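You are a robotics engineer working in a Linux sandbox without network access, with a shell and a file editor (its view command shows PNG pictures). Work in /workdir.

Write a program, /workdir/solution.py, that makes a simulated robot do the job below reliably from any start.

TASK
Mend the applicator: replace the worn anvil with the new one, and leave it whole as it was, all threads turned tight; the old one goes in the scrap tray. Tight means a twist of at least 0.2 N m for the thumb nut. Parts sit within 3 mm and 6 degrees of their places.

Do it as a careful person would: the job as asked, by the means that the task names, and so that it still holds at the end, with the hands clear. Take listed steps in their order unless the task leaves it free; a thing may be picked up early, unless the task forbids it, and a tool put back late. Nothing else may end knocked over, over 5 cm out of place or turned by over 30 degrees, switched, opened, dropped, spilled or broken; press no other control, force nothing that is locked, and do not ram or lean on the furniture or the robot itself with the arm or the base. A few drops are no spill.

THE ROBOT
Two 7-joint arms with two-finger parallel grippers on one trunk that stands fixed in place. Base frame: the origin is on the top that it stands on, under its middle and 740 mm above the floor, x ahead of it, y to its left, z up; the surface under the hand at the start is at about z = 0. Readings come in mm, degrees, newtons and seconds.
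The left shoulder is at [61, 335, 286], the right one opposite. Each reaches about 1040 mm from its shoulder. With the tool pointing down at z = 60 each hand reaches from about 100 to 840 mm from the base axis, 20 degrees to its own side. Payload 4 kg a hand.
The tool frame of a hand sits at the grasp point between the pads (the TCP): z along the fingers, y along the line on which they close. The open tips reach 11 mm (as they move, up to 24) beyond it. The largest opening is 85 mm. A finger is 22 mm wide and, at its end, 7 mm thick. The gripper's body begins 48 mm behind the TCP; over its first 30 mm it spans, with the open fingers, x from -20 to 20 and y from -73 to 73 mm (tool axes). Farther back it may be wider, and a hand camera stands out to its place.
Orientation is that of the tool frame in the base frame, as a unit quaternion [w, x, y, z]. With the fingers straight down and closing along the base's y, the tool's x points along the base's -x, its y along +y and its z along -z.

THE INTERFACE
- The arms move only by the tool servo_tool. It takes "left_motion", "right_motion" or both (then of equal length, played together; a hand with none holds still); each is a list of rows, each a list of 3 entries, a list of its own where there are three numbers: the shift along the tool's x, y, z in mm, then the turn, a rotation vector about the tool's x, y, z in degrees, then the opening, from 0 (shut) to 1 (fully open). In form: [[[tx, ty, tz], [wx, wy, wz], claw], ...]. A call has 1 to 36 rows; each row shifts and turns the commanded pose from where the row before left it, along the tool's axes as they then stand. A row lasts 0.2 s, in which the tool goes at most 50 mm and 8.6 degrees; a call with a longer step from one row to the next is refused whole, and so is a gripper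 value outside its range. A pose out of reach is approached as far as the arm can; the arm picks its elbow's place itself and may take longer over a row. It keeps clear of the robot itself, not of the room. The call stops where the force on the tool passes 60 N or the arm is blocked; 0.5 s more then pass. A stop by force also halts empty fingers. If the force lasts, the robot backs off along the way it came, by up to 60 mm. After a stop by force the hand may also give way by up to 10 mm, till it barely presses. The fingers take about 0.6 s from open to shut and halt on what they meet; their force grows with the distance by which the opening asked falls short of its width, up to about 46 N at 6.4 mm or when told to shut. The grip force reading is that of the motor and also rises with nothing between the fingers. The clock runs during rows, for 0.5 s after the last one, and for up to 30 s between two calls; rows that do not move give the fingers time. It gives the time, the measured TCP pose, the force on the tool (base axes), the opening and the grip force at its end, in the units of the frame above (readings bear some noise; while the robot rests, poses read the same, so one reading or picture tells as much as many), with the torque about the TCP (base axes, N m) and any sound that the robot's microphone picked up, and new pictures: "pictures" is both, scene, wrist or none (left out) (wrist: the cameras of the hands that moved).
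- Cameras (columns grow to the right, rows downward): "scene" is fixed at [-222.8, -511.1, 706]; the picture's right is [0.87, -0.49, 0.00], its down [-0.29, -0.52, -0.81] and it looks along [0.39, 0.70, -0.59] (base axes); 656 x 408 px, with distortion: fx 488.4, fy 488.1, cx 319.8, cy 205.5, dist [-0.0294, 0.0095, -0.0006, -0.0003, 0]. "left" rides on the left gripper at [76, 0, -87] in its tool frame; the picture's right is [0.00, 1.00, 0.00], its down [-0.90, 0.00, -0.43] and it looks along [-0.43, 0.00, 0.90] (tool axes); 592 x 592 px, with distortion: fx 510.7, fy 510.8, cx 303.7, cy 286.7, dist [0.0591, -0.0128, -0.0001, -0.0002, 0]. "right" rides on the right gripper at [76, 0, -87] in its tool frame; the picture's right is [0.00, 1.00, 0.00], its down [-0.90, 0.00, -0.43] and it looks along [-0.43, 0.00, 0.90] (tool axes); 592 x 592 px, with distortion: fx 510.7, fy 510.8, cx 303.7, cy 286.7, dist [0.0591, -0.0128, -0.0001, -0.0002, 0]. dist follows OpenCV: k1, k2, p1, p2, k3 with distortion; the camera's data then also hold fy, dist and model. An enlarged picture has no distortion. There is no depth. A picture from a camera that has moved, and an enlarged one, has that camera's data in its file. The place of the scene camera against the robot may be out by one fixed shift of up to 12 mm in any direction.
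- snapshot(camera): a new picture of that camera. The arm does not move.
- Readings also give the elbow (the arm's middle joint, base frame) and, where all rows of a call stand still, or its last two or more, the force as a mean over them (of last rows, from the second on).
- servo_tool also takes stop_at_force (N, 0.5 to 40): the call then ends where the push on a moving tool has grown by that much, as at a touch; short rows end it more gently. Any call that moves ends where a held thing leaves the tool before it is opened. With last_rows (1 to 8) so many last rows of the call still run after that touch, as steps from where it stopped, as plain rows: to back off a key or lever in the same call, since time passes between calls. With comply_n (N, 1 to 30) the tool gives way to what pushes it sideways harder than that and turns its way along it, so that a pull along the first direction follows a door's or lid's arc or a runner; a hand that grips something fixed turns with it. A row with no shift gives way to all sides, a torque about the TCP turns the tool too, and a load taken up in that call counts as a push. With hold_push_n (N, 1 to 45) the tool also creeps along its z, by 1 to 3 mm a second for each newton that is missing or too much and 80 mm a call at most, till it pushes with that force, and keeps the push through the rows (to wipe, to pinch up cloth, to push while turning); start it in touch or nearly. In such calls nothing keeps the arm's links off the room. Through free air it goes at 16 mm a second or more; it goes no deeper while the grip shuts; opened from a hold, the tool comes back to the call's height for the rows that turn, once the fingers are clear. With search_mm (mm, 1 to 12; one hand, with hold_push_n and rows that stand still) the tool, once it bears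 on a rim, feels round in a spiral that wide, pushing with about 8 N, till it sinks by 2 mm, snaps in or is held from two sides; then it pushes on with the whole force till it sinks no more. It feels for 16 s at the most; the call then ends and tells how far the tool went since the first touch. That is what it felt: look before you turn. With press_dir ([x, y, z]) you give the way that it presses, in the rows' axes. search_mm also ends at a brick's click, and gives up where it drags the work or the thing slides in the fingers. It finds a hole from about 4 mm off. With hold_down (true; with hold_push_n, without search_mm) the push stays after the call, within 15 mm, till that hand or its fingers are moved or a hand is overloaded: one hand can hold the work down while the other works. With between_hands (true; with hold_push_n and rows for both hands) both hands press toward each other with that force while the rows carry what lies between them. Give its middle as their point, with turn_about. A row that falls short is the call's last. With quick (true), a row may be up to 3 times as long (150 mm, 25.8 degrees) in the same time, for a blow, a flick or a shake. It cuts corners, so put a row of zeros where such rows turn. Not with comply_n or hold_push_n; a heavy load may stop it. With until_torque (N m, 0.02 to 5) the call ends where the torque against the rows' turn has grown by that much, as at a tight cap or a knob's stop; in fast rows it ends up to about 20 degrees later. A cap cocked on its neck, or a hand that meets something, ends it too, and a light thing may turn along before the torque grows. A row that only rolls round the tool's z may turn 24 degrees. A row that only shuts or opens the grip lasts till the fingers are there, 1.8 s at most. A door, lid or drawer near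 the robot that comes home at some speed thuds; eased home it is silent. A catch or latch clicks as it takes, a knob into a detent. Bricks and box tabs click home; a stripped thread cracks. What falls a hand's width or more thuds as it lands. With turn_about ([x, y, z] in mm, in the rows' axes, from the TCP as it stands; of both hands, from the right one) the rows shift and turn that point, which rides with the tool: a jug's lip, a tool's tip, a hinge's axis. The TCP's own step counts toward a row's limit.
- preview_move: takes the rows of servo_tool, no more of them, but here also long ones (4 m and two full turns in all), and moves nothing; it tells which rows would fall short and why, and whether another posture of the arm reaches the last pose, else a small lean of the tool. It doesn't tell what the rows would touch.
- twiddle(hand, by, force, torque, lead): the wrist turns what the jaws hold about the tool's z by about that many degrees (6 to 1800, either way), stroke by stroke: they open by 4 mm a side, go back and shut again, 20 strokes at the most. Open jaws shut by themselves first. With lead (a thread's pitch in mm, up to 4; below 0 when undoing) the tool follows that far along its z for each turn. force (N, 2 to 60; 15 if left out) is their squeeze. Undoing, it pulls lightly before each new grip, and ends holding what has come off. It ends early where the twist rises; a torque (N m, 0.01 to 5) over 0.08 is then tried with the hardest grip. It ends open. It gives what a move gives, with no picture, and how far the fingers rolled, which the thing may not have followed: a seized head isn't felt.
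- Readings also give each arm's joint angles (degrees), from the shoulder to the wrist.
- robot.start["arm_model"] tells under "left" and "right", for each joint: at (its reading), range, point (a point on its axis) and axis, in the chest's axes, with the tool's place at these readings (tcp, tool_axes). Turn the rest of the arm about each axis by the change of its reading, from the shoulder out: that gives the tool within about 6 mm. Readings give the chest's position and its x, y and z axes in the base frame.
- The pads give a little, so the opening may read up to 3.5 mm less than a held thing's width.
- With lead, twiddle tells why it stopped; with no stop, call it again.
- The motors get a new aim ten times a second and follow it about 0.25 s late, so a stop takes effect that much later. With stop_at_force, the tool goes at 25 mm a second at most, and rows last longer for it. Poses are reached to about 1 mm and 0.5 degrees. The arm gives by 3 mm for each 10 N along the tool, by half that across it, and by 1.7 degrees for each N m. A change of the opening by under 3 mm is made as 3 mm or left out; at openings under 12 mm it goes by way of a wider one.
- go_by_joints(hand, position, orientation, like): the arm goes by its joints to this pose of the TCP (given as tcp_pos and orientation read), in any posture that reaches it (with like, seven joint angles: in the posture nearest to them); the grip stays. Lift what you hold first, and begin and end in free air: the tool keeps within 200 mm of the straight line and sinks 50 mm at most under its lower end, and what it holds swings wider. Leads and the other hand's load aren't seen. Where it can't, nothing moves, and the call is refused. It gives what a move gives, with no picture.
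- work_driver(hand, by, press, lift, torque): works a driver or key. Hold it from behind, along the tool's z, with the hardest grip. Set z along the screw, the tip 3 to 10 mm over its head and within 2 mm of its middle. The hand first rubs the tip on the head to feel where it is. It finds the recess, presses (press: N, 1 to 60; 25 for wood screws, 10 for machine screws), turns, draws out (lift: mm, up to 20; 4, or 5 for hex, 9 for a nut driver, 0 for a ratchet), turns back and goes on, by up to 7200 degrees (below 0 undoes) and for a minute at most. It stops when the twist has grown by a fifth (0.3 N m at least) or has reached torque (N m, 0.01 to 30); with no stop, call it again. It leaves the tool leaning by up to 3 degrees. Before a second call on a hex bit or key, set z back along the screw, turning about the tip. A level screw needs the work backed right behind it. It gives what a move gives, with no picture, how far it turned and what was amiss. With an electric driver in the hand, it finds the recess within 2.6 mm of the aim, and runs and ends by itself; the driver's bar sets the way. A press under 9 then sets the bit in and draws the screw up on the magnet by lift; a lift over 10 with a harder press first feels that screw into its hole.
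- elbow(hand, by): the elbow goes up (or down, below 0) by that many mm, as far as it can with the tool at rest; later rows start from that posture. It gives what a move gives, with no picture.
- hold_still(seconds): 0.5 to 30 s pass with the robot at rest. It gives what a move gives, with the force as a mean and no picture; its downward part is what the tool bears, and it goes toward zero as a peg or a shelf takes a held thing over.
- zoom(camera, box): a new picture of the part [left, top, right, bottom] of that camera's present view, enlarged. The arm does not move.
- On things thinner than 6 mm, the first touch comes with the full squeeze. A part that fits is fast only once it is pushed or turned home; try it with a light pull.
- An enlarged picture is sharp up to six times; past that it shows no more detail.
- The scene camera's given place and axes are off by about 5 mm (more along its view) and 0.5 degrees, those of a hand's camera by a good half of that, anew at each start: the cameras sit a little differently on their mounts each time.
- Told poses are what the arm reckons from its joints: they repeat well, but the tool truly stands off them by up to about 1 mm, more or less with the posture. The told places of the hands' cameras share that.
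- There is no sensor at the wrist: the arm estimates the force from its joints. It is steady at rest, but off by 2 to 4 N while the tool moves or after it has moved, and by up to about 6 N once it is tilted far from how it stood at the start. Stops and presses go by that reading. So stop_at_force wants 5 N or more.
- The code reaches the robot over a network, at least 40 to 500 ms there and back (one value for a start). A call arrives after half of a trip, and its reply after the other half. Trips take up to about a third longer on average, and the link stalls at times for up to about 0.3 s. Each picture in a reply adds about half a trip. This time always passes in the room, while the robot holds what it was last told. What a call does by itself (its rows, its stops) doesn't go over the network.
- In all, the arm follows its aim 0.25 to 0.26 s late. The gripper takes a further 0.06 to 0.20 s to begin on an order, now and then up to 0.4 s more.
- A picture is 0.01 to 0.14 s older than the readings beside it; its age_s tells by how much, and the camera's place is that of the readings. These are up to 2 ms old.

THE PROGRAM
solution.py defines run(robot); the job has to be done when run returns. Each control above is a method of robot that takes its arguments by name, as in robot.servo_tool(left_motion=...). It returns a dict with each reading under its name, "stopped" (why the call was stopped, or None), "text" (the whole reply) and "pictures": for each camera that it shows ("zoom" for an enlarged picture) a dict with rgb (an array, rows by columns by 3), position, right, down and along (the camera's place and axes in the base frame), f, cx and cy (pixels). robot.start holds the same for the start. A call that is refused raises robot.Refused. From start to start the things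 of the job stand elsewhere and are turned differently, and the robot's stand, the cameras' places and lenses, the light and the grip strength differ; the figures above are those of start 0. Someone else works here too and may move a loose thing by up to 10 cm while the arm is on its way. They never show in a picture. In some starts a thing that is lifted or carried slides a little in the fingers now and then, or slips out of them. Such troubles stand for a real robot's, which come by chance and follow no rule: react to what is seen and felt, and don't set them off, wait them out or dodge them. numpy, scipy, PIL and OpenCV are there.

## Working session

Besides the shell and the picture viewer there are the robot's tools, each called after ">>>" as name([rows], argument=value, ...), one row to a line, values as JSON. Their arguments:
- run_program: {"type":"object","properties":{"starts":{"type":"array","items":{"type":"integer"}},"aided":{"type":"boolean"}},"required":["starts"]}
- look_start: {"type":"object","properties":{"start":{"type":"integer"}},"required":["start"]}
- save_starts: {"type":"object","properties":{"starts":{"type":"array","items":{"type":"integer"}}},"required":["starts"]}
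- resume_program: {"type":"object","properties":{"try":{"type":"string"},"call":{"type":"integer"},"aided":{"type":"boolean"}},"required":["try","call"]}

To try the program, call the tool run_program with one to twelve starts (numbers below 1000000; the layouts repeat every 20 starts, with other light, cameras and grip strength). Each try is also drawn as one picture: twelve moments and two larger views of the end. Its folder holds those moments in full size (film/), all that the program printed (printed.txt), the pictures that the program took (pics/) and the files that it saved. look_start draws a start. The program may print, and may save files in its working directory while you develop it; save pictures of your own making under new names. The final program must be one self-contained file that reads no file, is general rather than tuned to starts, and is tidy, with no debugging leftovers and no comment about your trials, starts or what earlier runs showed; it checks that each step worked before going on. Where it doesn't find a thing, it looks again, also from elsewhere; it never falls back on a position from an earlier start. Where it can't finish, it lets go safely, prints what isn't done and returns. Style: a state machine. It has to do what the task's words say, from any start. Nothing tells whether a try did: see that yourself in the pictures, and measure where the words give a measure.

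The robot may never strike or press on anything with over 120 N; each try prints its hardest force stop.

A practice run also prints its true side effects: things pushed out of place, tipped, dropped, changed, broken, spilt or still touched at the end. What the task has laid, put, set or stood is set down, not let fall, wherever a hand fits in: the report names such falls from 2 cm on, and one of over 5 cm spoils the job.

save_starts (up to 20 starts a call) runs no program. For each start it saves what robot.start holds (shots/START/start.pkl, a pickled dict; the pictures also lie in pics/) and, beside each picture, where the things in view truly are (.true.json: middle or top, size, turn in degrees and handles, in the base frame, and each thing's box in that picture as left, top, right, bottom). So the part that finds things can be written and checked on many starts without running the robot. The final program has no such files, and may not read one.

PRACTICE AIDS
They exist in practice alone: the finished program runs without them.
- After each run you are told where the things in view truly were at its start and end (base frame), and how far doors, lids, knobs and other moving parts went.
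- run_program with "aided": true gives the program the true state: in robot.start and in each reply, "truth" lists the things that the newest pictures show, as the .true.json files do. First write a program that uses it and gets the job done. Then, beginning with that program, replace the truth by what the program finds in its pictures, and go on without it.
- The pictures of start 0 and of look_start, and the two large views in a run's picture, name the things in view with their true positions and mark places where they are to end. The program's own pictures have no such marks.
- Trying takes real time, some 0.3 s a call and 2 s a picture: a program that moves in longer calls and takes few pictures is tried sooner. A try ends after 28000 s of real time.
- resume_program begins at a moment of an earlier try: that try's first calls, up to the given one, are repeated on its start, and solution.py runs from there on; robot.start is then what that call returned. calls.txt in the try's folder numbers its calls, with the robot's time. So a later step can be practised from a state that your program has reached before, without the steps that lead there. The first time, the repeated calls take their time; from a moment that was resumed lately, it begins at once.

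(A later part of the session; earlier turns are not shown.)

```bash
cd /workdir && cat src/70_cell.py src/80_job.py
```

```text
# ---------------------------------------------------------------- what the robot knows of the bench

LOOKOUTS = [downward(place, yaw) for place, yaw in (
    ((230, 230, 340), 0), ((210, 50, 340), -90), ((200, 170, 340), -175),
    ((130, 90, 340), -215), ((120, 20, 340), -20), ((190, 230, 340), -110), ((250, -20, 340), -150))]
ON_BENCH = (3, 3, 0.4, 0.05, 0.05, 5)
IN_NEST = (1, 1, 0.7, 0.05, 0.05, 0.6)
IN_SEAT = (0.7, 0.7, 0.4, 0.2, 0.2, 1)
IN_HAND = (1.5, 0.3, 0.5, 0.3, 1.5, 1.5)


class Cell:
    """The things on the bench, and the ways of looking at them and moving among them."""

    def __init__(self, arm):
        self.arm, self.parts, self.held, self.hold = arm, {}, None, None
        self.fixtures, self.ground, self.frame, self.tray = [TRUNK], None, None, None

    def bodies(self, *without):
        """Everything known that is not in the hand."""
        return [body for body in (*self.fixtures, *self.parts.values())
                if body is not self.held and body not in without]

    def seated(self):
        return [part for part in self.parts.values() if part.where == "seat"]

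    def room_for(self, part, at_seat):
        """The room for handling a part. At its seat its grasps are known to clear the applicator,
        and the new anvil is not handled till the frame is bare."""
        ignored = self.seated() if at_seat or part.name == "new anvil" else []
        return Room(self.bodies(part, *ignored, self.frame if at_seat else None))

    def look(self, body=None, margin=12):
        if self.held:
            self.held.pose = self.arm.aim @ self.hold
        view = self.arm.look(body.middle, body.shape.radius + margin) if body else self.arm.look()
        if self.held:
            self.held.pose = self.arm.aim @ self.hold
            view.near_bodies.append(Body(self.held.shape, self.held.pose))
        return view

    def sees(self, view, body, spread, axes=Pose()):
        """Fits the body to the picture; says whether it is there. If not, its pose is kept."""
        trial, others = Body(body.shape, body.pose), self.bodies(body)
        support = fit([view], trial, others, spread, axes)
        colours = agreement([view], trial, others)
        if support < 0.25 or colours < 0.3:
            return False
        body.pose = trial.pose
        return True

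    def sees_frame(self, view):
        """Fits the frame to the picture, and with it all that sits in it."""
        seated = self.seated()
        whole = Body(Shape(*FRAME.solids, *(solid.moved(self.frame.pose.inverse() @ part.pose)
                                            for part in seated for solid in part.shape.solids)),
                     self.frame.pose)
        if fit([view], whole, self.bodies(self.frame, *seated), IN_NEST) < 0.2:
            return False
        shift = whole.pose @ self.frame.pose.inverse()
        for body in (self.frame, *seated):
            body.pose = shift @ body.pose
        return True

    def sees_held(self, view):
        """Fits the held part to the picture, and notes how it lies in the hand."""
        in_view = view.near_bodies.pop()
        found = self.sees(view, self.held, IN_HAND, self.arm.aim)
        self.hold = self.arm.aim.inverse() @ self.held.pose
        view.near_bodies.append(Body(in_view.shape, self.held.pose))
        return found

    def route(self, goal, then=(), load=None):
        """Poses that lead up, across and down to the goal, clear of everything; or None.

        The arm must be able to go on through `then`. `load` is points that ride with the tool.
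        """
        room, hand = Room(self.bodies()), hand_points(round(self.arm.opening))
        if self.held:
            load = self.hold.points(self.held.shape.outline)
        previews = 0
        for height, hub in itertools.product((170, 220, 280, 340), (None, (170, 60), (200, 160))):
            across = [pose.raised(max(0, height - pose.p[2])) for pose in (self.arm.aim, goal)]
            if hub:
                across[1:1] = [Pose((*hub, max(height, 220)), pose.R) for pose in across]
            path = glide(across, 15, 6)
            if room.clears(path, hand, 8) and (load is None or room.clears(path, load, 12)):
                if self.arm.reaches([*across, goal, *then]):
                    return [*across, across[-1], goal]
                previews += 1
                if previews == 3:
                    break
        return None

    def travel(self, goal):
        route = self.route(goal)
        if route is None:
            raise Setback("no clear way leads to the next pose")
        self.arm.move(*route)
        self.arm.lift_elbow()

    def place_for(self, part, grasp, destination):
        """The part's pose at a destination to which this grasp can bring it; or None."""
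        room, opening = self.room_for(part, destination == "seat"), part.kind.opening
        if destination == "seat":
            places = [self.frame.pose @ part.seat]
        elif destination == "tray":
            places = tray_places(self.tray)
        else:
            anvil, free = self.parts["new anvil"], self.ground.bare & ~Room(self.bodies(part)).footprints()
            places = parking_places(part, free, self.frame.pose.p, {self.tray, anvil} - {part})
        fitting = (place for place in places
                   if in_easy_reach(place @ grasp, 125) and room.admits(place @ grasp, opening)
                   and room.clears([place.raised(z) @ grasp for z in (25, 50, 75)], hand_points(opening))
                   and (destination != "bench" or self.leaves_way_to_anvil(part, place, room)))
        load = grasp.inverse().points(part.shape.outline)
        for place in itertools.islice(fitting, 0, 120, 12):
            tool = place @ grasp
            if self.route(tool.raised(40), [tool, tool @ HOVER], load):
                return place
        return None

    def leaves_way_to_anvil(self, part, place, room):
        """Whether the new anvil can still be taken to its seat once the part stands at this place."""
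        anvil = self.parts["new anvil"]
        if part is anvil:
            return any(room.admits(place @ grasp, WIDEST / 2) for grasp in anvil.kind.grasps[:2])
        return (anvil.where != "bench"
                or Room([Body(part.shape, place)]).admits(anvil.pose @ anvil.grasp, WIDEST / 2))

    def plan(self, part, destination):
        """Sets the part's grasp for a move, and gives its destination: the one asked for, or the
        bench if no grasp suits both ends and it has to be taken anew from a better place."""
        room = self.room_for(part, part.where == "seat")
        for goal, period in ((destination, part.kind.period), ("bench", min(part.kind.period, 90) if 'anvil' in part.name else part.kind.period)):
            spins = [0] if part.where == "seat" else range(0, 360, period)
            for grasp, spin in itertools.product(part.kind.grasps, spins):
                if spin % part.kind.period:
                    grasp, spin = Pose(R=rotation("z", spin)) @ grasp, 0
                pose = part.pose @ Pose(R=rotation("z", spin))
                tool = pose @ grasp
                if (room.admits(tool, part.kind.opening) and self.route(tool @ HOVER, [tool])
                        and self.place_for(part, grasp, goal)):
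                    part.pose, part.grasp = pose, grasp
                    return goal
        raise Setback(f"no grasp of the {part.name} has room")

    def lookouts(self):
        """Goes from one high viewpoint to the next, and yields a picture from each."""
        for pose in sorted(LOOKOUTS[:3], key=lambda pose: self.arm.aim.gap_to(pose)[1]) + LOOKOUTS[3:]:
            route = self.route(pose)
            if route:
                self.arm.move(*route)
                yield self.look()

    def find(self, body, rests, period):
        """Searches the bench for a body; says whether it was found."""
        known = self.bodies(body)
        for view in self.lookouts():
            for odds, pose, _ in candidates([view], body.shape, rests, period, known, self.ground)[:3]:
                if odds < 0.25:
                    break
                close = self.look(Body(body.shape, pose), 25)
                for odds, pose, _ in candidates([close], body.shape, rests, period, known, self.ground)[:2]:
                    body.pose = pose
                    if odds > 0.4 and self.sees(close, body, ON_BENCH):
                        return True
        return False

    def survey(self):
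        """Finds the leaflet, the applicator and the bare bench, and calibrates the camera."""
        views = []
        for view in self.lookouts():
            views.append(view)
            if len(views) < 3:
                continue
            self.arm.camera.balance(views)
            self.ground, leaflet = Ground(views), find_leaflet(views)
            self.fixtures = [TRUNK, leaflet] if leaflet else [TRUNK]
            found = candidates(views, APPLICATOR, [Pose()], 360, self.fixtures, self.ground)
            if leaflet and found and found[0][0] > 1:
                break
        else:
            raise Setback("the applicator or its leaflet is not to be seen")
        _, pose, view = found[0]
        applicator = Body(APPLICATOR, pose)
        fit([view], applicator, self.fixtures, (4, 4, 2, 0.05, 0.05, 4))
        self.calibrate_on(applicator)
        self.frame = Body(FRAME, applicator.pose)
        self.fixtures += [self.frame, Body(NEST, applicator.pose)]
        for name in KINDS.keys() - {"new anvil"}:
            self.parts[name] = part = Part(name, Pose(), "seat")
            part.pose = self.frame.pose @ part.seat

    def calibrate_on(self, applicator):
        views, finger_views, target = [], [self.arm.look_at_fingers()], applicator.pose.points((0, 0, 55))
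        for yaws in ((-180, -200), (-100, -120), (10, -15, -40)):
            for yaw in yaws:
                camera = downward((0, 0, 0), yaw) @ self.arm.mount
                route = self.route(downward(target - camera.points((0, 0, 290)), yaw))
                if route:
                    self.arm.move(*route)
                    views.append(self.arm.look(target, 110))
                    break
        finger_views.append(self.arm.look_at_fingers())
        if len(views) < 2 or calibrate(views, applicator, finger_views) < 0.35 or abs(applicator.pose.p[2]) > 3:
            raise Setback("the camera could not be calibrated on the applicator")
# ---------------------------------------------------------------- the job

COVERS = ["keeper", "guide", "far nut", "near nut", "ram"]


class Job:
    """The state machine. Each state is a method that gives the next state, or None at the end."""

    def __init__(self, robot):
        self.robot, self.arm = robot, Arm(robot)
        self.cell = Cell(self.arm)
        self.part = self.destination = self.goal = None
        self.setbacks = 0

    def run(self):
        state = self.prepare
        while state:
            try:
                state = state()
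            except (Setback, self.robot.Refused) as trouble:
                print(f"{state.__name__}: {trouble}")
                state = self.recover

    # Getting ready

    def prepare(self):
        self.arm.stow_other_arm()
        self.arm.move(self.arm.aim.raised(max(0, 360 - self.arm.aim.p[2])))
        return self.survey

    def survey(self):
        cell = self.cell
        cell.survey()
        cell.tray, anvil = Body(TRAY, Pose()), Part("new anvil", Pose(), "bench")
        if not cell.find(cell.tray, [Pose()], 180):
            raise Setback("the scrap tray is not to be seen")
        cell.fixtures.append(cell.tray)
        if not cell.find(anvil, [Pose()], 180):
            raise Setback("the new anvil is not to be seen")
        cell.parts[anvil.name], self.arm.opening = anvil, anvil.kind.opening
        cell.plan(anvil, "seat")
        return self.choose

    def choose(self):
        """Picks the next part to move: off from the top down, then on from the bottom up."""
        parts = self.cell.parts
        if parts["worn anvil"].where != "tray":
            moves = [(name, "bench") for name in COVERS[::-1] if parts[name].where == "seat"]
            moves.append(("worn anvil", "tray"))
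        else:
            moves = [(name, "seat") for name in ["new anvil", *COVERS] if parts[name].where != "seat"]
        if not moves:
            return self.finish
        self.part, self.destination = parts[moves[0][0]], moves[0][1]
        return self.plan

    # Taking a part

    def plan(self):
        self.arm.opening = self.part.kind.opening
        self.destination = self.cell.plan(self.part, self.destination)
        return self.approach

    def approach(self):
        cell, part = self.cell, self.part
        cell.travel(part.pose @ part.grasp @ HOVER)
        expected = part.pose
        if part.where == "seat":
            view = cell.look(part, 45)
            found = cell.sees_frame(view) and cell.sees(view, part, IN_SEAT)
        else:
            found = cell.sees(cell.look(part), part, ON_BENCH)
        if not found:
            raise Setback(f"the {part.name} is not where it was")
        distance, angle = expected.gap_to(part.pose)
        return self.plan if distance > 8 or angle > 12 else self.take

    def take(self):
        part, arm = self.part, self.arm
        tool = part.pose @ part.grasp
        arm.move(tool @ HOVER, tool @ Pose((0, 0, -28)))
        if arm.feel(tool, 12) > 1.5:
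            raise Setback(f"the fingers met something on their way to the {part.name}")
        if part.where == "seat" and part.kind is NUT_KIND:
            return self.unscrew
        return self.lift

    def stroke_ends(self):
        """The least and the greatest yaw at which the hand has room round the nut."""
        arm, room = self.arm, self.cell.room_for(self.part, True)
        ends = []
        for way in (-1, 1):
            turns = itertools.takewhile(lambda turn: room.admits(arm.aim.spun(turn), WIDEST / 2) and in_easy_reach(arm.aim.spun(turn), 125),
                                        way * np.arange(0, 130, 12))
            ends.append(next((turn for turn in list(turns)[::-1] if arm.reaches([arm.aim.spun(turn)])), 0))
        if ends[1] - ends[0] < 30:
            raise Setback("the hand has no room to turn the nut")
        return ends

    def unscrew(self):
        arm, part = self.arm, self.part
        back, forth = self.stroke_ends()
        stroke, turned, grip = forth - back, 0, NUT_KIND.width - 3.5
        arm.twist([(NUT_KIND.opening, 0, back)])
        while turned < 12 * 360:
            arm.twist([(grip, 0, stroke)])
            turned += stroke
            if turned > 6.3 * 360:
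                held = arm.aim
                if arm.feel(held.raised(5), 10) < 1:
                    part.pose = arm.aim @ part.grasp.inverse()
                    return self.lift
                arm.move(held)
            arm.twist([(NUT_KIND.opening, PITCH * stroke / 360, -stroke)])
        raise Setback(f"the {part.name} does not come off")

    def lift(self):
        cell, part, arm = self.cell, self.part, self.arm
        arm.grip(0)
        if abs(arm.width - part.kind.width) > 3:
            raise Setback(f"the fingers closed to {arm.width:.0f} mm on the {part.name}")
        free = arm.aim @ HOVER
        if part.where == "seat":
            free = arm.aim.raised(cell.frame.pose.p[2] + part.kind.mouth + 8 - part.pose.p[2])
        cell.held, cell.hold, part.where = part, part.grasp.inverse(), "hand"
        if arm.feel(free, 30) > 2:
            raise Setback(f"the {part.name} is held fast")
        if not cell.sees_held(cell.look(part)):
            raise Setback(f"the {part.name} is not to be seen in the hand")
        return self.carry

    # Putting it somewhere

    def carry(self):
        cell, part = self.cell, self.part
        self.goal = cell.place_for(part, cell.hold.inverse(), self.destination)
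        if self.goal is None:
            raise Setback(f"the hand cannot bring the {part.name} to the {self.destination}")
        above = {"bench": 20, "tray": 50, "seat": part.kind.mouth + 8 - part.seat.p[2]}[self.destination]
        cell.travel(self.goal.raised(above) @ cell.hold.inverse())
        return self.insert if self.destination == "seat" else self.set_down

    def set_down(self):
        cell, part, arm = self.cell, self.part, self.arm
        if not cell.sees_held(cell.look(part)):
            raise Setback(f"the {part.name} is not to be seen in the hand")
        short = arm.feel(self.goal.raised(-4) @ cell.hold.inverse(), 8, slack=7)
        if short > 9:
            raise Setback(f"the {part.name} met something above the {self.destination}")
        return self.release

    def insert(self):
        cell, part, arm = self.cell, self.part, self.arm
        above = part.kind.mouth + 4 - part.seat.p[2]
        depth = 7 if part.kind is NUT_KIND else 0
        for nudge in ((0, 0), (0, 0), (0, 0.8), (0, -0.8), (0.8, 0), (-0.8, 0)):
            for _ in range(3):
                view = cell.look(part, 45)
                if not cell.sees_held(view) or not cell.sees_frame(view):
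                    raise Setback(f"the {part.name} and its seat are not both to be seen")
                self.goal = cell.frame.pose @ part.seat.shifted((*nudge, depth))
                tool = self.goal @ cell.hold.inverse()
                distance, angle = arm.aim.gap_to(tool.raised(above - depth))
                if distance < 0.5 and angle < 0.4:
                    break
                arm.move(tool.raised(above - depth))
            if arm.feel(tool.raised(-3), 12, slack=5) < 5:
                return self.screw_on if part.kind is NUT_KIND else self.release
            arm.move(tool.raised(above - depth))
        raise Setback(f"the {part.name} does not go into its seat")

    def screw_on(self):
        arm, part = self.arm, self.part
        back, forth = self.stroke_ends()
        stroke, turned, grip = forth - back, -back, NUT_KIND.width - 1.5
        arm.twist([(0, -1, back)])
        while turned < 10 * 360:
            arm.twist([(NUT_KIND.opening, -PITCH * stroke / 360, stroke)])
            turned += stroke
            arm.grip(grip)
            if arm.twist([(grip, 0, -stroke)], until_torque=0.35):
                self.goal = self.cell.frame.pose @ part.seat
                return self.release
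        raise Setback(f"the {part.name} does not get tight")

    def release(self):
        cell, part, arm = self.cell, self.part, self.arm
        part.pose = self.goal
        arm.grip(part.kind.opening)
        cell.held, part.where = None, self.destination
        arm.move(arm.aim @ HOVER, step=20)
        if part.where == "seat":
            view = cell.look(part, 45)
            found = cell.sees_frame(view) and cell.sees(view, part, IN_SEAT)
        else:
            found = cell.sees(cell.look(part), part, ON_BENCH)
        if not found:
            raise Setback(f"the {part.name} is not where it was put")
        return self.choose

    # Ending

    def recover(self):
        return None

    def finish(self):
        self.cell.travel(LOOKOUTS[1])
        print("The new anvil is in, the applicator is whole and the worn anvil is in the tray.")


def run(robot):
    Job(robot).run()
```

```bash
cd /workdir && cat dev/spy.py dev/dbg.py dev/lg.sh dev/rp.py dev/mk.py dev/p1.py
```

```text
# ---- dev only: logging wrapper
import pickle, time
np.set_printoptions(suppress=True, precision=1, linewidth=200)
def log(*a):
    with open('log.txt', 'a') as f: print(*a, file=f)
class Spy:
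    def __init__(s, robot):
        s.r = robot; s.start = robot.start; s.Refused = robot.Refused; s.n = 0; s.truth = robot.start.get('truth', []); s.t0 = time.time(); s.width = robot.start['right_gripper_width']
    def __getattr__(s, name):
        def call(**kw):
            s.n += 1
            try: r = getattr(s.r, name)(**kw)
            except s.Refused as e:
                log(f'  #{s.n} {name} REFUSED {e}'); raise
            if name == 'preview_move':
                if 'every row' not in r['text']: log(f'  #{s.n} preview', r['text'][:200].replace('\n', ' '))
            elif name in ('zoom', 'snapshot'):
                s.truth = r.get('truth', []); p = dict(r['pictures'].get('zoom') or r['pictures'][kw['camera']]); rgb = p.pop('rgb')
                s.pic = s.n
                pickle.dump({'pic': p, 'jpg': cv2.imencode('.jpg', rgb[..., ::-1], [cv2.IMWRITE_JPEG_QUALITY, 97])[1], 'truth': s.truth, 'width': s.width}, open(f'v{s.n:04d}.pkl', 'wb'))
                log(f'  #{s.n} zoom', kw.get('box'))
            else:
                h = 'left' if 'left_motion' in kw or kw.get('hand') == 'left' else 'right'
                s.width = r['right_gripper_width']; c = coordinates(pose_in(r, h)); extra = {k: v for k, v in kw.items() if 'motion' not in k and k != 'hand'}
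                log(f'  #{s.n} t{r["time"]:.0f} {name[:5]}{len(kw.get(h + "_motion", []))} {extra or ""}', c, 'F', np.array(r[h + '_wrist_force']), 'Tz %.2f' % r[h + '_wrist_torque'][2], 'w', r[h + '_gripper_width'], r[h + '_finger_force'],
                    'j', np.round(r[h + '_joint angles']).astype(int), 'e', np.round(r[h + '_elbow']).astype(int), r['stopped'] or '')
                more = [l for l in r['text'].split('\n') if not l.startswith(('stopped in', 'left_', 'right_', 'time', 'chest', 'right joints', 'left joints', 'truth'))]
                if more: log('     TEXT', ' | '.join(more)[:300])
            return r
        return call
STATES = 'prepare survey choose plan approach take unscrew lift carry set_down insert screw_on tighten release recover search inspect finish give_up'.split()
# ---- dev only: tracing
TRUTH = {'worn anvil': 'worn anvil', 'new anvil': 'new anvil', 'keeper': 'anvil keeper', 'guide': 'terminal guide', 'far nut': 'thumb nut', 'near nut': 'thumb nut', 'ram': 'applicator ram'}
SHAPES = {id(v): k for k, v in globals().items() if isinstance(v, Shape)}
def pstr(P):
    return f'{P.p} yaw {heading(P.R[:, 0]):.2f} tilt {np.degrees(P.R[:2, 2])}'
_fit, _agreement = fit, agreement
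def fit(views, body, others, spread, axes=Pose()):
    before = body.pose; s = _fit(views, body, others, spread, axes)
    d = Pose(before.points(body.shape.middle), axes.R).inverse().points(body.middle); r = axes.R.T @ before.R @ before.turn_to(body.pose)
    log(f'    fit {SHAPES.get(id(body.shape), "?")} sup {s:.2f} moved {np.round(d, 2).tolist()} {np.round(r, 2).tolist()} ->', pstr(body.pose))
    return s
def agreement(views, body, others):
    a = _agreement(views, body, others); log(f'    agree {a:.2f}'); return a
def dump(job, name):
    c, a = job.cell, job.arm; P = lambda p: None if p is None else (p.p, p.R)
    d = dict(state=name, call=job.robot.n, parts={n: (P(p.pose), p.where, P(p.grasp)) for n, p in c.parts.items()}, held=c.held and c.held.name, hold=P(c.hold),
             fixtures=[(SHAPES.get(id(b.shape)), P(b.pose)) for b in c.fixtures[1:]], bare=c.ground and np.packbits(c.ground.bare), bench=c.ground and np.packbits(c.ground.bench),
             error=P(a.camera.error), gain=a.camera.gain, mount=P(a.mount), aim=P(a.aim), opening=a.opening, lens={k: v for k, v in a.lens.items() if k != 'rgb'},
             part=job.part and job.part.name, destination=job.destination, goal=P(job.goal))
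    pickle.dump(d, open(f's{job.robot.n:04d}_{name}.pkl', 'wb'))
def traced(name, f):
    def state(job, *a):
        log(f'== {name} {job.part and job.part.name} -> {job.destination} (call {job.robot.n}, real {time.time() - job.robot.t0:.0f})')
        if job.part:
            T = [t for t in job.robot.truth if t['name'] == TRUTH[job.part.name] and 'centre' in t]
            if T:
                t = min(T, key=lambda t: np.linalg.norm(t['centre'] - job.part.middle)); log('   TRUE', t['centre'], (t['yaw'] + 270) % 360 - 180, t['tilt'], 'mine', job.part.middle)
        dump(job, name)
        try: return f(job, *a)
        except Setback as e:
            log('!! SETBACK', name, e); raise
    state.__name__ = name; return state
for _n in STATES:
    if hasattr(Job, _n): setattr(Job, _n, traced(_n, getattr(Job, _n)))
def run(robot):
    job = Job(Spy(robot))
    if 'RESUME' in globals(): resume(job)
    else: job.run()
#!/bin/bash
# lg.sh run [from-pattern] [n lines]
sed -E 's/stopped in row ([0-9]+) \(right hand\): /R\1 /; s/the force on the tool changed by as much as was asked/TOUCH/; s/ +/ /g; s/\[ /[/g; s/ \]/]/g; s/\{.stop_at_force.: ([0-9.]+)\}/f\1/; s/-0\.0([],])/0\1/g; s/ e \[[^]]*\]//' /workdir/runs/$1/log.txt | { if [ -n "$2" ]; then sed -n "/$2/,\$p"; else cat; fi; } | head -${3:-60} | cut -c1-${W:-190}
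# replay helpers
import sys,os; sys.path.insert(0,'/workdir/dev')
from lib import *
G=load(); globals().update({k:v for k,v in G.items() if not k.startswith('__')})
def PP(t): return None if t is None else Pose(*t)
def state(run,call):
    f=[f for f in sorted(glob.glob(f'/workdir/runs/{run}/s[0-9]*.pkl'),key=lambda f:(f.split('/')[-1][:5],os.path.getmtime(f))) if int(f.split('/')[-1][1:5])<call][-1]; d=pickle.load(open(f,'rb'))
    class A: pass
    a=A(); a.camera=Camera(); a.camera.error=PP(d['error']); a.camera.gain=d['gain']; a.mount=PP(d['mount']); a.aim=PP(d['aim']); a.opening=d['opening']; a.reaches=lambda p:True
    c=Cell(a); c.fixtures=[TRUNK]+[Body(G[n],PP(p)) for n,p in d['fixtures']]
    for b in c.fixtures:
        if b.shape is FRAME: c.frame=b
        if b.shape is TRAY: c.tray=b
    for n,(p,w,g) in d['parts'].items(): c.parts[n]=Part(n,PP(p),w); c.parts[n].grasp=PP(g)
    c.held=d['held'] and c.parts[d['held']]; c.hold=PP(d['hold']); c.d=d
    if d['bare'] is not None:
        g=c.ground=Ground([]); n=GRID_SIZE.prod(); g.bare=np.unpackbits(d['bare'])[:n].reshape(GRID_SIZE)>0; g.bench=np.unpackbits(d['bench'])[:n].reshape(GRID_SIZE)
    return c
def pic(run,call,c,width=None):
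    d=pickle.load(open(f'/workdir/runs/{run}/v{call:04d}.pkl','rb')); v=View({**d['pic'],'rgb':cv2.imdecode(d['jpg'],1)[...,::-1]},c.arm.camera); v.truth=d['truth']
    c.arm.aim=v.told@c.arm.mount.inverse(); v.near_bodies=[Body(fingers_shape(round(width or d.get('width',85))),c.arm.aim)]
    if c.held: c.held.pose=c.arm.aim@c.hold; v.near_bodies.append(Body(c.held.shape,c.held.pose))
    return v
def calls(run): return [int(f[-8:-4]) for f in sorted(glob.glob(f'/workdir/runs/{run}/v*.pkl'))]
def raw(v,gamma=.75): return (255*(np.clip(v.raw[::-1,::-1,::-1],0,255)/255)**gamma).astype(np.uint8).copy()
def wire(v,bodies,near=True):
    im=raw(v)[::-1,::-1].copy(); g=np.stack(np.meshgrid(*map(np.arange,v.size)),-1).reshape(-1,2)
    dist,which,col,nrm=trace(list(bodies)+(v.near_bodies if near else []),v.pose.p,v.rays(g)); k=(which*50+np.round(nrm@[3,5,7]/3)).reshape(v.size[::-1])
    e=(k!=np.roll(k,1,0))|(k!=np.roll(k,1,1)); im[e]=(0,255,255); return im[::-1,::-1].copy()
def pstr(P): return f'{P.p} yaw {heading(P.R[:, 0]):.2f} tilt {np.degrees(P.R[:2, 2])}'
if __name__=='__main__':
    run=sys.argv[1]; ims=[]; L=[]
    for a in sys.argv[2:]:
        if '_' in a: run=a; continue
        n=int(a.rstrip('r')); c=state(run,n+ (1 if a.endswith('n') else 0)); v=pic(run,n,c); ims.append(raw(v) if a.endswith('r') else wire(v,c.bodies()[1:])); L.append(f'{run} {a}')
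    os.system('rm -f /workdir/pics/m.png'); montage(ims,min(len(ims),4),size=400 if len(ims)>3 else 500,labels=L)
import sys; sys.path.insert(0,'/workdir/dev')
from lib import source
upto=sys.argv[1]; open('/workdir/solution.py','w').write(source(upto)+''.join('\n\n'+open(f'/workdir/dev/{n}.py').read() for n in sys.argv[2:]))
import py_compile; py_compile.compile('/workdir/solution.py',cfile='/tmp/x.pyc',doraise=True)
import sys; sys.path.insert(0,'/workdir/dev')
import c1, time
from c1 import truth_scene, view_of, dirname
from lib import *
G=load(); globals().update({k:v for k,v in G.items() if not k.startswith('__')})
class FakeArm:
    def __init__(s): s.aim=downward((200,60,340),-90); s.opening=85
    def reaches(s,poses): return True
def scene(s):
    T=truth_scene(s); job=Job.__new__(Job); job.arm=FakeArm(); c=job.cell=Cell(job.arm); cam=c1.Camera()
    V=[view_of(f'{dirname(s)}/{n}',cam) for n in('sC','sA','sB') if glob.glob(f'/workdir/runs/{dirname(s)}/{n}.pkl')]; cam.balance(V); c.ground=c1.Ground(V)
    P=lambda b:Pose(b.pose.p,b.pose.R)
    c.frame=Body(FRAME,P(T[0])); c.tray=Body(TRAY,P(T[8])); c.fixtures=[TRUNK,Body(LEAFLET,P(T[9])),c.frame,Body(NEST,P(T[0])),c.tray]
    for n in KINDS:
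        p=c.parts[n]=Part(n,Pose(),'seat'); p.pose=c.frame.pose@p.seat
    c.parts['new anvil'].pose=P(T[10]); c.parts['new anvil'].where='bench'
    return job
def draw(job,label):
    c=job.cell; h=Room(c.bodies()).footprints()*40.; im=np.full((*h.shape,3),255,np.uint8); im[~c.ground.bare]=(200,200,255); im[h>0]=np.clip(220-h[h>0,None]*1.5,0,255)
    for n,p in c.parts.items():
        if p.where!='seat':
            r,k=cells_of(p.pose.points(p.shape.outline)); im[r,k]={'ram':(255,0,0),'guide':(0,160,255),'keeper':(0,0,0),'new anvil':(0,200,0),'worn anvil':(0,0,255)}.get(n,(200,0,200))
    im=im[50:230,80:330][::-1,::-1].copy(); im=cv2.resize(im,None,fx=1.5,fy=1.5,interpolation=cv2.INTER_NEAREST); cv2.putText(im,label,(3,14),0,.5,(0,0,200),1); return im
if __name__=='__main__':
  for s in map(int,sys.argv[1:]):
    job=scene(s); c=job.cell; out=[]; t0=time.time(); im=None
    try:
        job.arm.opening=30; job.part=c.parts['new anvil']; c.plan(job.part,'seat')
        for k in range(16):
            if job.choose()==job.finish: break
            want=job.destination; job.arm.opening=job.part.kind.opening; job.plan(); p=job.part; tool=p.pose@p.grasp; job.arm.aim=tool
            c.held,c.hold,p.where=p,p.grasp.inverse(),'hand'; job.arm.aim=tool.raised(50); goal=c.place_for(p,p.grasp,job.destination)
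            assert c.route(goal.raised(40)@p.grasp),'route'
            p.pose,p.where,c.held=goal,job.destination,None; job.arm.aim=goal@p.grasp@HOVER
            if 'anvil' in p.name: a,b=coordinates(tool),coordinates(goal@p.grasp); out.append(f'{p.name[:3]}>{job.destination} lean{np.hypot(*a[3:5]):.0f} y{a[5]:.0f}>{b[5]:.0f}')
            if p.where=='tray': im=draw(job,str(s%20))
    except (Setback,AssertionError) as e: out.append('FAIL '+job.part.name+' '+str(e))
    cv2.imwrite(f'/tmp/plan{s%20:02d}.png',draw(job,str(s%20)) if im is None else im); print(s%20,'%.0fs'%(time.time()-t0),'; '.join(out),flush=True)
```

```bash
cd /workdir && cat runs/014_start1/printed.txt | tail -5; bash dev/lg.sh 014_start1 "== plan far nut" 200 | tail -48
```

```text
carry: the hand cannot bring the far nut to the bench
 #141 t313 servo13 [168. 253.7 97.1 0.3 -0. -90.2] F [1.4 -0.9 1.7] Tz 0.04 w 25.9 17.9 j [71 51 -17 70 15 61 1] 
 #142 t316 servo13 [167.1 253.5 97.7 0.1 0.2 -222.2] F [0.1 0.5 1.5] Tz -0.05 w 33.1 0.1 j [87 50 15 70 -13 62 -113] 
 #143 t320 servo13 [167.8 253.7 97.6 0.4 0.1 -90.2] F [1.1 -0.6 2.1] Tz 0.03 w 25.7 17.9 j [71 51 -17 70 15 61 0] 
 #144 t323 servo13 [168.2 253.2 97.5 0.3 -0.1 -222.5] F [0.5 -0.4 0.9] Tz -0.14 w 33.1 0.0 j [87 49 15 71 -13 61 -113] 
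 #145 t327 servo13 [168. 253.9 98.7 0.4 -0.1 -90.2] F [-0.3 -1.5 4.8] Tz -0.14 w 25.7 17.3 j [71 50 -18 70 15 62 0] 
 #146 t331 servo13 [167. 253.8 98.5 0.1 -0. -222.3] F [-0.5 -0.4 1.8] Tz -0.10 w 32.9 0.1 j [87 50 15 70 -13 62 -113] 
 #147 t334 servo13 [167.7 253.3 98.9 0.1 -0.2 -90.3] F [-0.9 -0.8 2.7] Tz -0.05 w 25.7 17.9 j [72 50 -16 70 14 62 1] 
 #148 t338 servo13 [167.6 254.2 99.2 0.2 -0.2 -222.7] F [-0.6 -1.2 2.1] Tz -0.15 w 32.9 0.2 j [88 50 16 70 -14 62 -113] 
 #149 t341 servo13 [167.7 253.7 99.3 0.2 0.1 -90.2] F [0. 0.2 1.4] Tz 0.02 w 25.7 17.6 j [71 50 -17 70 14 62 1] 
 #150 t342 servo2 f10 [167.6 253.6 103.8 0.2 0.1 -90.3] F [-0.3 -1.2 1.2] Tz -0.15 w 25.7 17.9 j [71 50 -17 70 14 62 1] 
== lift far nut -> bench (call 150, real 1115)
 TRUE [168.0, 254.0, 68.0] 0.0 0 mine [166.7 253.8 80.5]
 #151 t343 servo1 [167.7 253.6 103.7 0.2 0.1 -90.3] F [-0.2 -1. 1.2] Tz -0.16 w 25.7 45.1 j [71 50 -17 70 14 62 1] 
 #152 t344 servo2 f30 [167.6 253.8 108. 0.2 0.1 -90.3] F [-0.5 -0.6 0.9] Tz -0.18 w 25.7 45.1 j [71 50 -17 69 14 63 1] 
 TEXT right hand out of reach, approached as far as the arm can: row 2 (row 2: the arm would meet the other arm; short by 4.0 mm and 0.0 degrees)
 #153 zoom [185, 267, 407, 489]
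 fit NUT sup 0.70 moved [-0.33, -0.44, 1.1] [-0.05, 2.62, 0.03] -> [166.9 254.3 73.6] yaw 59.64 tilt [0. -3.]
 agree 0.96
== carry far nut -> bench (call 153, real 1122)
 TRUE [168.0, 254.0, 84.0] -151.0 0 mine [166.9 253.8 84.1]
 #154 preview right hand would fall short: row 1, 2, 3, 4 (row 1: the arm would meet the other arm; short by 232.0 mm and 0.0 degrees; another posture of the arm reaches the last pose)
 #155 preview right hand would fall short: row 1, 2 (row 1: the arm would meet the other arm; short by 232.0 mm and 0.0 degrees; another posture of the arm reaches the last pose)
 #156 preview right hand would fall short: row 1, 2 (row 1: the arm would meet the other arm; short by 232.0 mm and 0.0 degrees; another posture of the arm reaches the last pose)
 #157 preview right hand would fall short: row 1, 2 (row 1: the arm would meet the other arm; short by 232.0 mm and 0.0 degrees; another posture of the arm reaches the last pose)
 #158 preview right hand would fall short: row 1, 2 (row 1: the arm would meet the other arm; short by 232.0 mm and 0.0 degrees; another posture of the arm reaches the last pose)
 #159 preview right hand would fall short: row 1, 2 (row 1: the arm would meet the other arm; short by 232.0 mm and 0.0 degrees; another posture of the arm reaches the last pose)
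 #160 preview right hand would fall short: row 1, 2, 3, 4, 5, 6 (row 1: the arm would meet the other arm; short by 232.0 mm and 0.0 degrees; another posture of the arm reaches the last pose)
 #161 preview right hand would fall short: row 1, 2 (row 1: the arm would meet the other arm; short by 232.0 mm and 0.0 degrees; another posture of the arm reaches the last pose)
 #162 preview right hand would fall short: row 1, 2 (row 1: the arm would meet the other arm; short by 232.0 mm and 0.0 degrees; another posture of the arm reaches the last pose)
 #163 preview right hand would fall short: row 1, 2 (row 1: the arm would meet the other arm; short by 232.0 mm and 0.0 degrees; another posture of the arm reaches the last pose)
 #164 preview right hand would fall short: row 1, 2 (row 1: the arm would meet the other arm; short by 232.0 mm and 0.0 degrees; another posture of the arm reaches the last pose)
 #165 preview right hand would fall short: row 1, 2, 6, 7, 8, 9 (row 1: the arm would meet the other arm; short by 232.0 mm and 0.0 degrees; no clear posture reaches the last pose from here;
 #166 preview right hand would fall short: row 1, 2, 6, 7, 8, 9 (row 1: the arm would meet the other arm; short by 232.0 mm and 0.0 degrees; no clear posture reaches the last pose from here;
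 #167 preview right hand would fall short: row 1, 2 (row 1: the arm would meet the other arm; short by 232.0 mm and 0.0 degrees; another posture of the arm reaches the last pose)
 #168 preview right hand would fall short: row 1, 2 (row 1: the arm would meet the other arm; short by 232.0 mm and 0.0 degrees; another posture of the arm reaches the last pose)
 #169 preview right hand would fall short: row 1, 2, 3 (row 1: the arm would meet the other arm; short by 232.0 mm and 0.0 degrees; another posture of the arm reaches the last pose)
 #170 preview right hand would fall short: row 1, 2, 4, 5 (row 1: the arm would meet the other arm; short by 232.0 mm and 0.0 degrees; another posture of the arm reaches the last pose)
 #171 preview right hand would fall short: row 1, 2, 4, 5 (row 1: the arm would meet the other arm; short by 232.0 mm and 0.0 degrees; another posture of the arm reaches the last pose)
 #172 preview right hand would fall short: row 1, 2 (row 1: the arm would meet the other arm; short by 232.0 mm and 0.0 degrees; another posture of the arm reaches the last pose)
 #173 preview right hand would fall short: row 1, 2 (row 1: the arm would meet the other arm; short by 232.0 mm and 0.0 degrees; another posture of the arm reaches the last pose)
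 #174 preview right hand would fall short: row 1, 2, 3, 4, 5, 6 (row 1: the arm would meet the other arm; short by 232.0 mm and 0.0 degrees; another posture of the arm reaches the last pose)
 #175 preview right hand would fall short: row 1, 2 (row 1: the arm would meet the other arm; short by 232.0 mm and 0.0 degrees; another posture of the arm reaches the last pose)
 #176 preview right hand would fall short: row 1, 2 (row 1: the arm would meet the other arm; short by 232.0 mm and 0.0 degrees; another posture of the arm reaches the last pose)
 #177 preview right hand would fall short: row 1, 2 (row 1: the arm would meet the other arm; short by 232.0 mm and 0.0 degrees; another posture of the arm reaches the last pose)
 #178 preview right hand would fall short: row 1, 2 (row 1: the arm would meet the other arm; short by 232.0 mm and 0.0 degrees; another posture of the arm reaches the last pose)
!! SETBACK carry the hand cannot bring the far nut to the bench
== recover far nut -> bench (call 178, real 1152)
 TRUE [168.0, 254.0, 84.0] -151.0 0 mine [166.9 253.8 84.1]
```

```bash
cd /workdir && tail -22 runs/014_start5/log.txt | cut -c1-260; echo ------; tail -22 runs/014_start7/log.txt | cut -c1-260; echo -----; tail -14 runs/014_start17/log.txt | cut -c1-260
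```

```text
   TRUE [168.0, 146.0, 90.0] 132.0 0 mine [168.8 144.9  89.8]
  #103 t227 servo31  [  71.2  204.9   54.1    0.8   -0.8 -149.7] F [ 0.1 -1.   0. ] Tz -0.06 w 26.0 41.1 j [ 78  48 -20  87  21  48 -75] e [132 -28 570] 
== set_down near nut -> bench (call 103, real 553)
   TRUE [168.0, 146.0, 90.0] 132.0 0 mine [168.8 144.9  89.8]
  #104 zoom [182, 260, 413, 491]
    fit NUT sup 0.81 moved [-0.34, 0.11, 0.41] [0.01, 2.73, 0.01] -> [ 72.3 204.4  20.1] yaw 0.22 tilt [-2.3 -1.7]
    agree 0.99
  #105 t229 servo5 {'stop_at_force': 8} [  71.8  206.6   33.5   -0.7    1.5 -150.1] F [ 0.6 -1.1  5.4] Tz -0.11 w 26.0 40.8 j [ 76  51 -21  85  20  48 -73] e [144 -15 552] 
== release near nut -> bench (call 105, real 561)
   TRUE [72.0, 205.0, 31.0] 12.0 1 mine [ 71.9 204.1  30.6]
  #106 t231 servo1  [  71.7  206.7   33.5   -0.9    1.4 -150.2] F [1.2 0.2 0.4] Tz -0.09 w 33.2 0.0 j [ 76  51 -21  85  20  48 -73] e [144 -15 552] 
  #107 t233 servo4  [  74.   206.6   75.1   -0.7    1.5 -150.2] F [ 0.8  0.3 -1.1] Tz -0.16 w 33.2 0.0 j [ 75  47 -22  84  18  53 -72] e [144 -34 572] 
  #108 zoom [210, 212, 388, 390]
    fit NUT sup 0.79 moved [-0.38, 1.77, 0.3] [-0.0, 0.01, -1.13] -> [ 71.6 205.8   0.3] yaw -1.13 tilt [0. 0.]
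    agree 0.99
== choose near nut -> bench (call 108, real 570)
   TRUE [71.0, 206.0, 11.0] 12.0 0 mine [ 71.6 205.8  10.8]
== plan far nut -> bench (call 108, real 570)
   TRUE [168.0, 254.0, 68.0] 0.0 0 mine [168.6 253.1  69.4]
!! SETBACK plan no grasp of the far nut has room
== recover far nut -> bench (call 108, real 570)
   TRUE [168.0, 254.0, 68.0] 0.0 0 mine [168.6 253.1  69.4]
------
   TRUE [68.0, 204.0, 89.0] 121.0 1 mine [ 67.7 204.1  89.5]
  #198 t396 servo19  [ -34.1  180.4   52.3   -1.2    1.8 -149.7] F [0.2 0.7 0. ] Tz 0.09 w 26.0 41.9 j [100  45   2  89  -5  46 -65] e [ 12 -35 582] 
== set_down far nut -> bench (call 198, real 1370)
   TRUE [68.0, 204.0, 89.0] 121.0 1 mine [ 67.7 204.1  89.5]
  #199 zoom [197, 252, 406, 461]
    fit NUT sup 0.79 moved [-0.14, -0.02, 0.21] [0.03, 0.08, -0.0] -> [-35.5 180.2  18.8] yaw 0.16 tilt [-0.4 -0.1]
    agree 0.99
  #200 t399 servo5 {'stop_at_force': 8} [ -34.2  180.2   34.1   -1.1    2.3 -149.8] F [-0.4 -0.7  0.4] Tz 0.17 w 26.0 42.1 j [100  47   2  90  -5  44 -65] e [ 13 -26 573] stopped in row 5 (right hand): the force on the tool changed by as much as was asked; the
== release far nut -> bench (call 200, real 1378)
   TRUE [-35.0, 179.0, 29.0] 122.0 2 mine [-35.6 180.2  29.3]
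  #201 t400 servo1  [ -34.2  180.2   34.1   -1.1    2.3 -149.8] F [-0.6 -0.7 -0.2] Tz 0.16 w 32.8 0.1 j [100  47   2  90  -5  44 -65] e [ 13 -26 573] 
  #202 t402 servo4  [ -32.3  182.1   79.    -1.1    2.3 -149.8] F [-0.7 -0.8 -0.6] Tz -0.12 w 32.8 0.1 j [100  43   2  88  -5  50 -65] e [ 17 -47 594] 
  #203 zoom [219, 204, 381, 366]
    fit NUT sup 0.71 moved [-0.12, 0.36, 0.53] [-0.0, 0.01, 0.45] -> [-36.1 180.4   0.5] yaw 0.45 tilt [0. 0.]
    agree 0.99
== choose far nut -> bench (call 203, real 1384)
   TRUE [-36.0, 179.0, 11.0] 122.0 0 mine [-36.1 180.4  11. ]
== plan guide -> bench (call 203, real 1384)
   TRUE [68.0, 150.0, 54.0] 0.0 0 mine [ 67.6 151.   54.9]
!! SETBACK plan no grasp of the guide has room
== recover guide -> bench (call 203, real 1384)
   TRUE [68.0, 150.0, 54.0] 0.0 0 mine [ 67.6 151.   54.9]
-----
    agree 0.44
== choose worn anvil -> tray (call 231, real 1401)
   TRUE [119.0, -143.0, 28.0] -105.0 0 mine [ 119.5 -144.1   27.8]
== plan new anvil -> seat (call 231, real 1401)
   TRUE [98.0, 9.0, 22.0] -134.0 0 mine [99.   9.6 21.7]
== approach new anvil -> seat (call 233, real 1403)
   TRUE [98.0, 9.0, 22.0] -134.0 0 mine [99.   9.6 21.7]
  #235 t454 servo26  [120.   31.5  82.3 -21.4  20.7  46.3] F [ 0.  -0.7  1.1] Tz -0.08 w 30.0 0.0 j [ 52  49 -30  94   7  68 144] e [257 -85 566] 
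  #236 zoom [202, 198, 416, 412]
    fit NEW_ANVIL sup 0.67 moved [0.37, -0.27, 0.23] [-0.01, 0.0, -0.26] -> [99.3  9.4  0.4] yaw -134.02 tilt [ 0. -0.]
    agree 0.00
!! SETBACK approach the new anvil is not where it was
== recover new anvil -> seat (call 236, real 1415)
   TRUE [98.0, 9.0, 22.0] -134.0 0 mine [99.   9.6 21.7]
```

```bash
cd /workdir/dev && export OMP_NUM_THREADS=1 && cat lib.py && python rp.py 014_start17 236 236r 231 231r
```

```text
import glob,pickle,numpy as np,cv2,sys
np.set_printoptions(suppress=True,precision=2,linewidth=200)
def source(upto='99'): return '\n\n'.join(open(f).read() for f in sorted(glob.glob('/workdir/src/*.py')) if f.split('/')[-1][:2]<=upto)
def load(upto='99'):
    G={}; exec(compile(source(upto),'sol','exec'),G); return G
def rd(n):
    f=n if n.endswith('.pkl') else glob.glob('/workdir/runs/'+n.split('/')[0]+('_start0/' if '_' not in n.split('/')[0] else '/')+n.split('/')[1]+'.pkl')[0]
    r=pickle.load(open(f,'rb')); pic=r['pictures'].get('zoom') or r['pictures'].get('right')
    if pic is not None and np.any(pic.get('dist',0)):
        K=np.array([[pic['f'],0,pic['cx']],[0,pic['f'],pic['cy']],[0,0,1]]); K2=K.copy(); K2[0,0]=K2[1,1]=pic['f']*1.02
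        m=cv2.initUndistortRectifyMap(K,np.array(pic['dist'],float),None,K2,(592,592),cv2.CV_32FC1)
        pic={**pic,'rgb':cv2.remap(np.ascontiguousarray(pic['rgb']),*m,cv2.INTER_CUBIC,borderMode=cv2.BORDER_REPLICATE),'f':K2[0,0],'dist':0}
    return r,pic,r.get('last',r)
def tool(G,L):
    q=L['right_orientation']; return G['Pose'](L['right_tcp_pos'],G['Rotation'].from_quat([*q[1:],q[0]]).as_matrix())
def overlay(view,edges,k=1,gain=1.5):
    im=np.clip(view.raw[...,::-1]*gain,0,255).astype(np.uint8); im=cv2.resize(im,None,fx=k,fy=k,interpolation=cv2.INTER_CUBIC)
    for e in edges:
        g=np.maximum(.9,.22*e.scale)[:,None]*1.5; m=np.max(e.strengths*np.exp(-.5*(e.offsets/g)**2),1) if e.count else []
        for p,s in zip(e.pixels,m):
            q=np.round(((p+.5)*k-.5)*16).astype(int); cv2.circle(im,tuple(map(int,q)),12,(0,255,255) if s>.4 else (255,0,255),-1,cv2.LINE_AA,4)
    return im[::-1,::-1].copy()
def montage(ims,cols,out='/workdir/pics/m.png',size=None,labels=None):
    if size: ims=[cv2.resize(i,(size,size),interpolation=cv2.INTER_AREA) for i in ims]
    if labels:
        for i,l in zip(ims,labels): cv2.putText(i,str(l),(3,14),0,.45,(255,255,255),1,cv2.LINE_AA)
    ims=list(ims)+[np.zeros_like(ims[0])]*(-len(ims)%cols)
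    cv2.imwrite(out,np.vstack([np.hstack(ims[i:i+cols]) for i in range(0,len(ims),cols)]))
import functools
@functools.lru_cache(None)
def _mount(folder):
    from scipy.spatial.transform import Rotation as Ro
    ps,Rs=[],[]
    for f in sorted(glob.glob(folder+'/*.pkl'))[:30]:
        r,pic,L=rd(f)
        if pic is None or 'right_orientation' not in L: continue
        q=L['right_orientation']; R=Ro.from_quat([*q[1:],q[0]]).as_matrix()
        ps.append(R.T@(pic['position']-np.array(L['right_tcp_pos']))); Rs.append(R.T@np.c_[pic['right'],pic['down'],pic['along']])
    return np.mean(ps,0),Ro.from_matrix(np.array(Rs)).mean().as_matrix()
def mount(G,name):
    s=name.split('/')[0]; return G['Pose'](*_mount('/workdir/runs/'+(s if '_' in s else '008_start0')))
```

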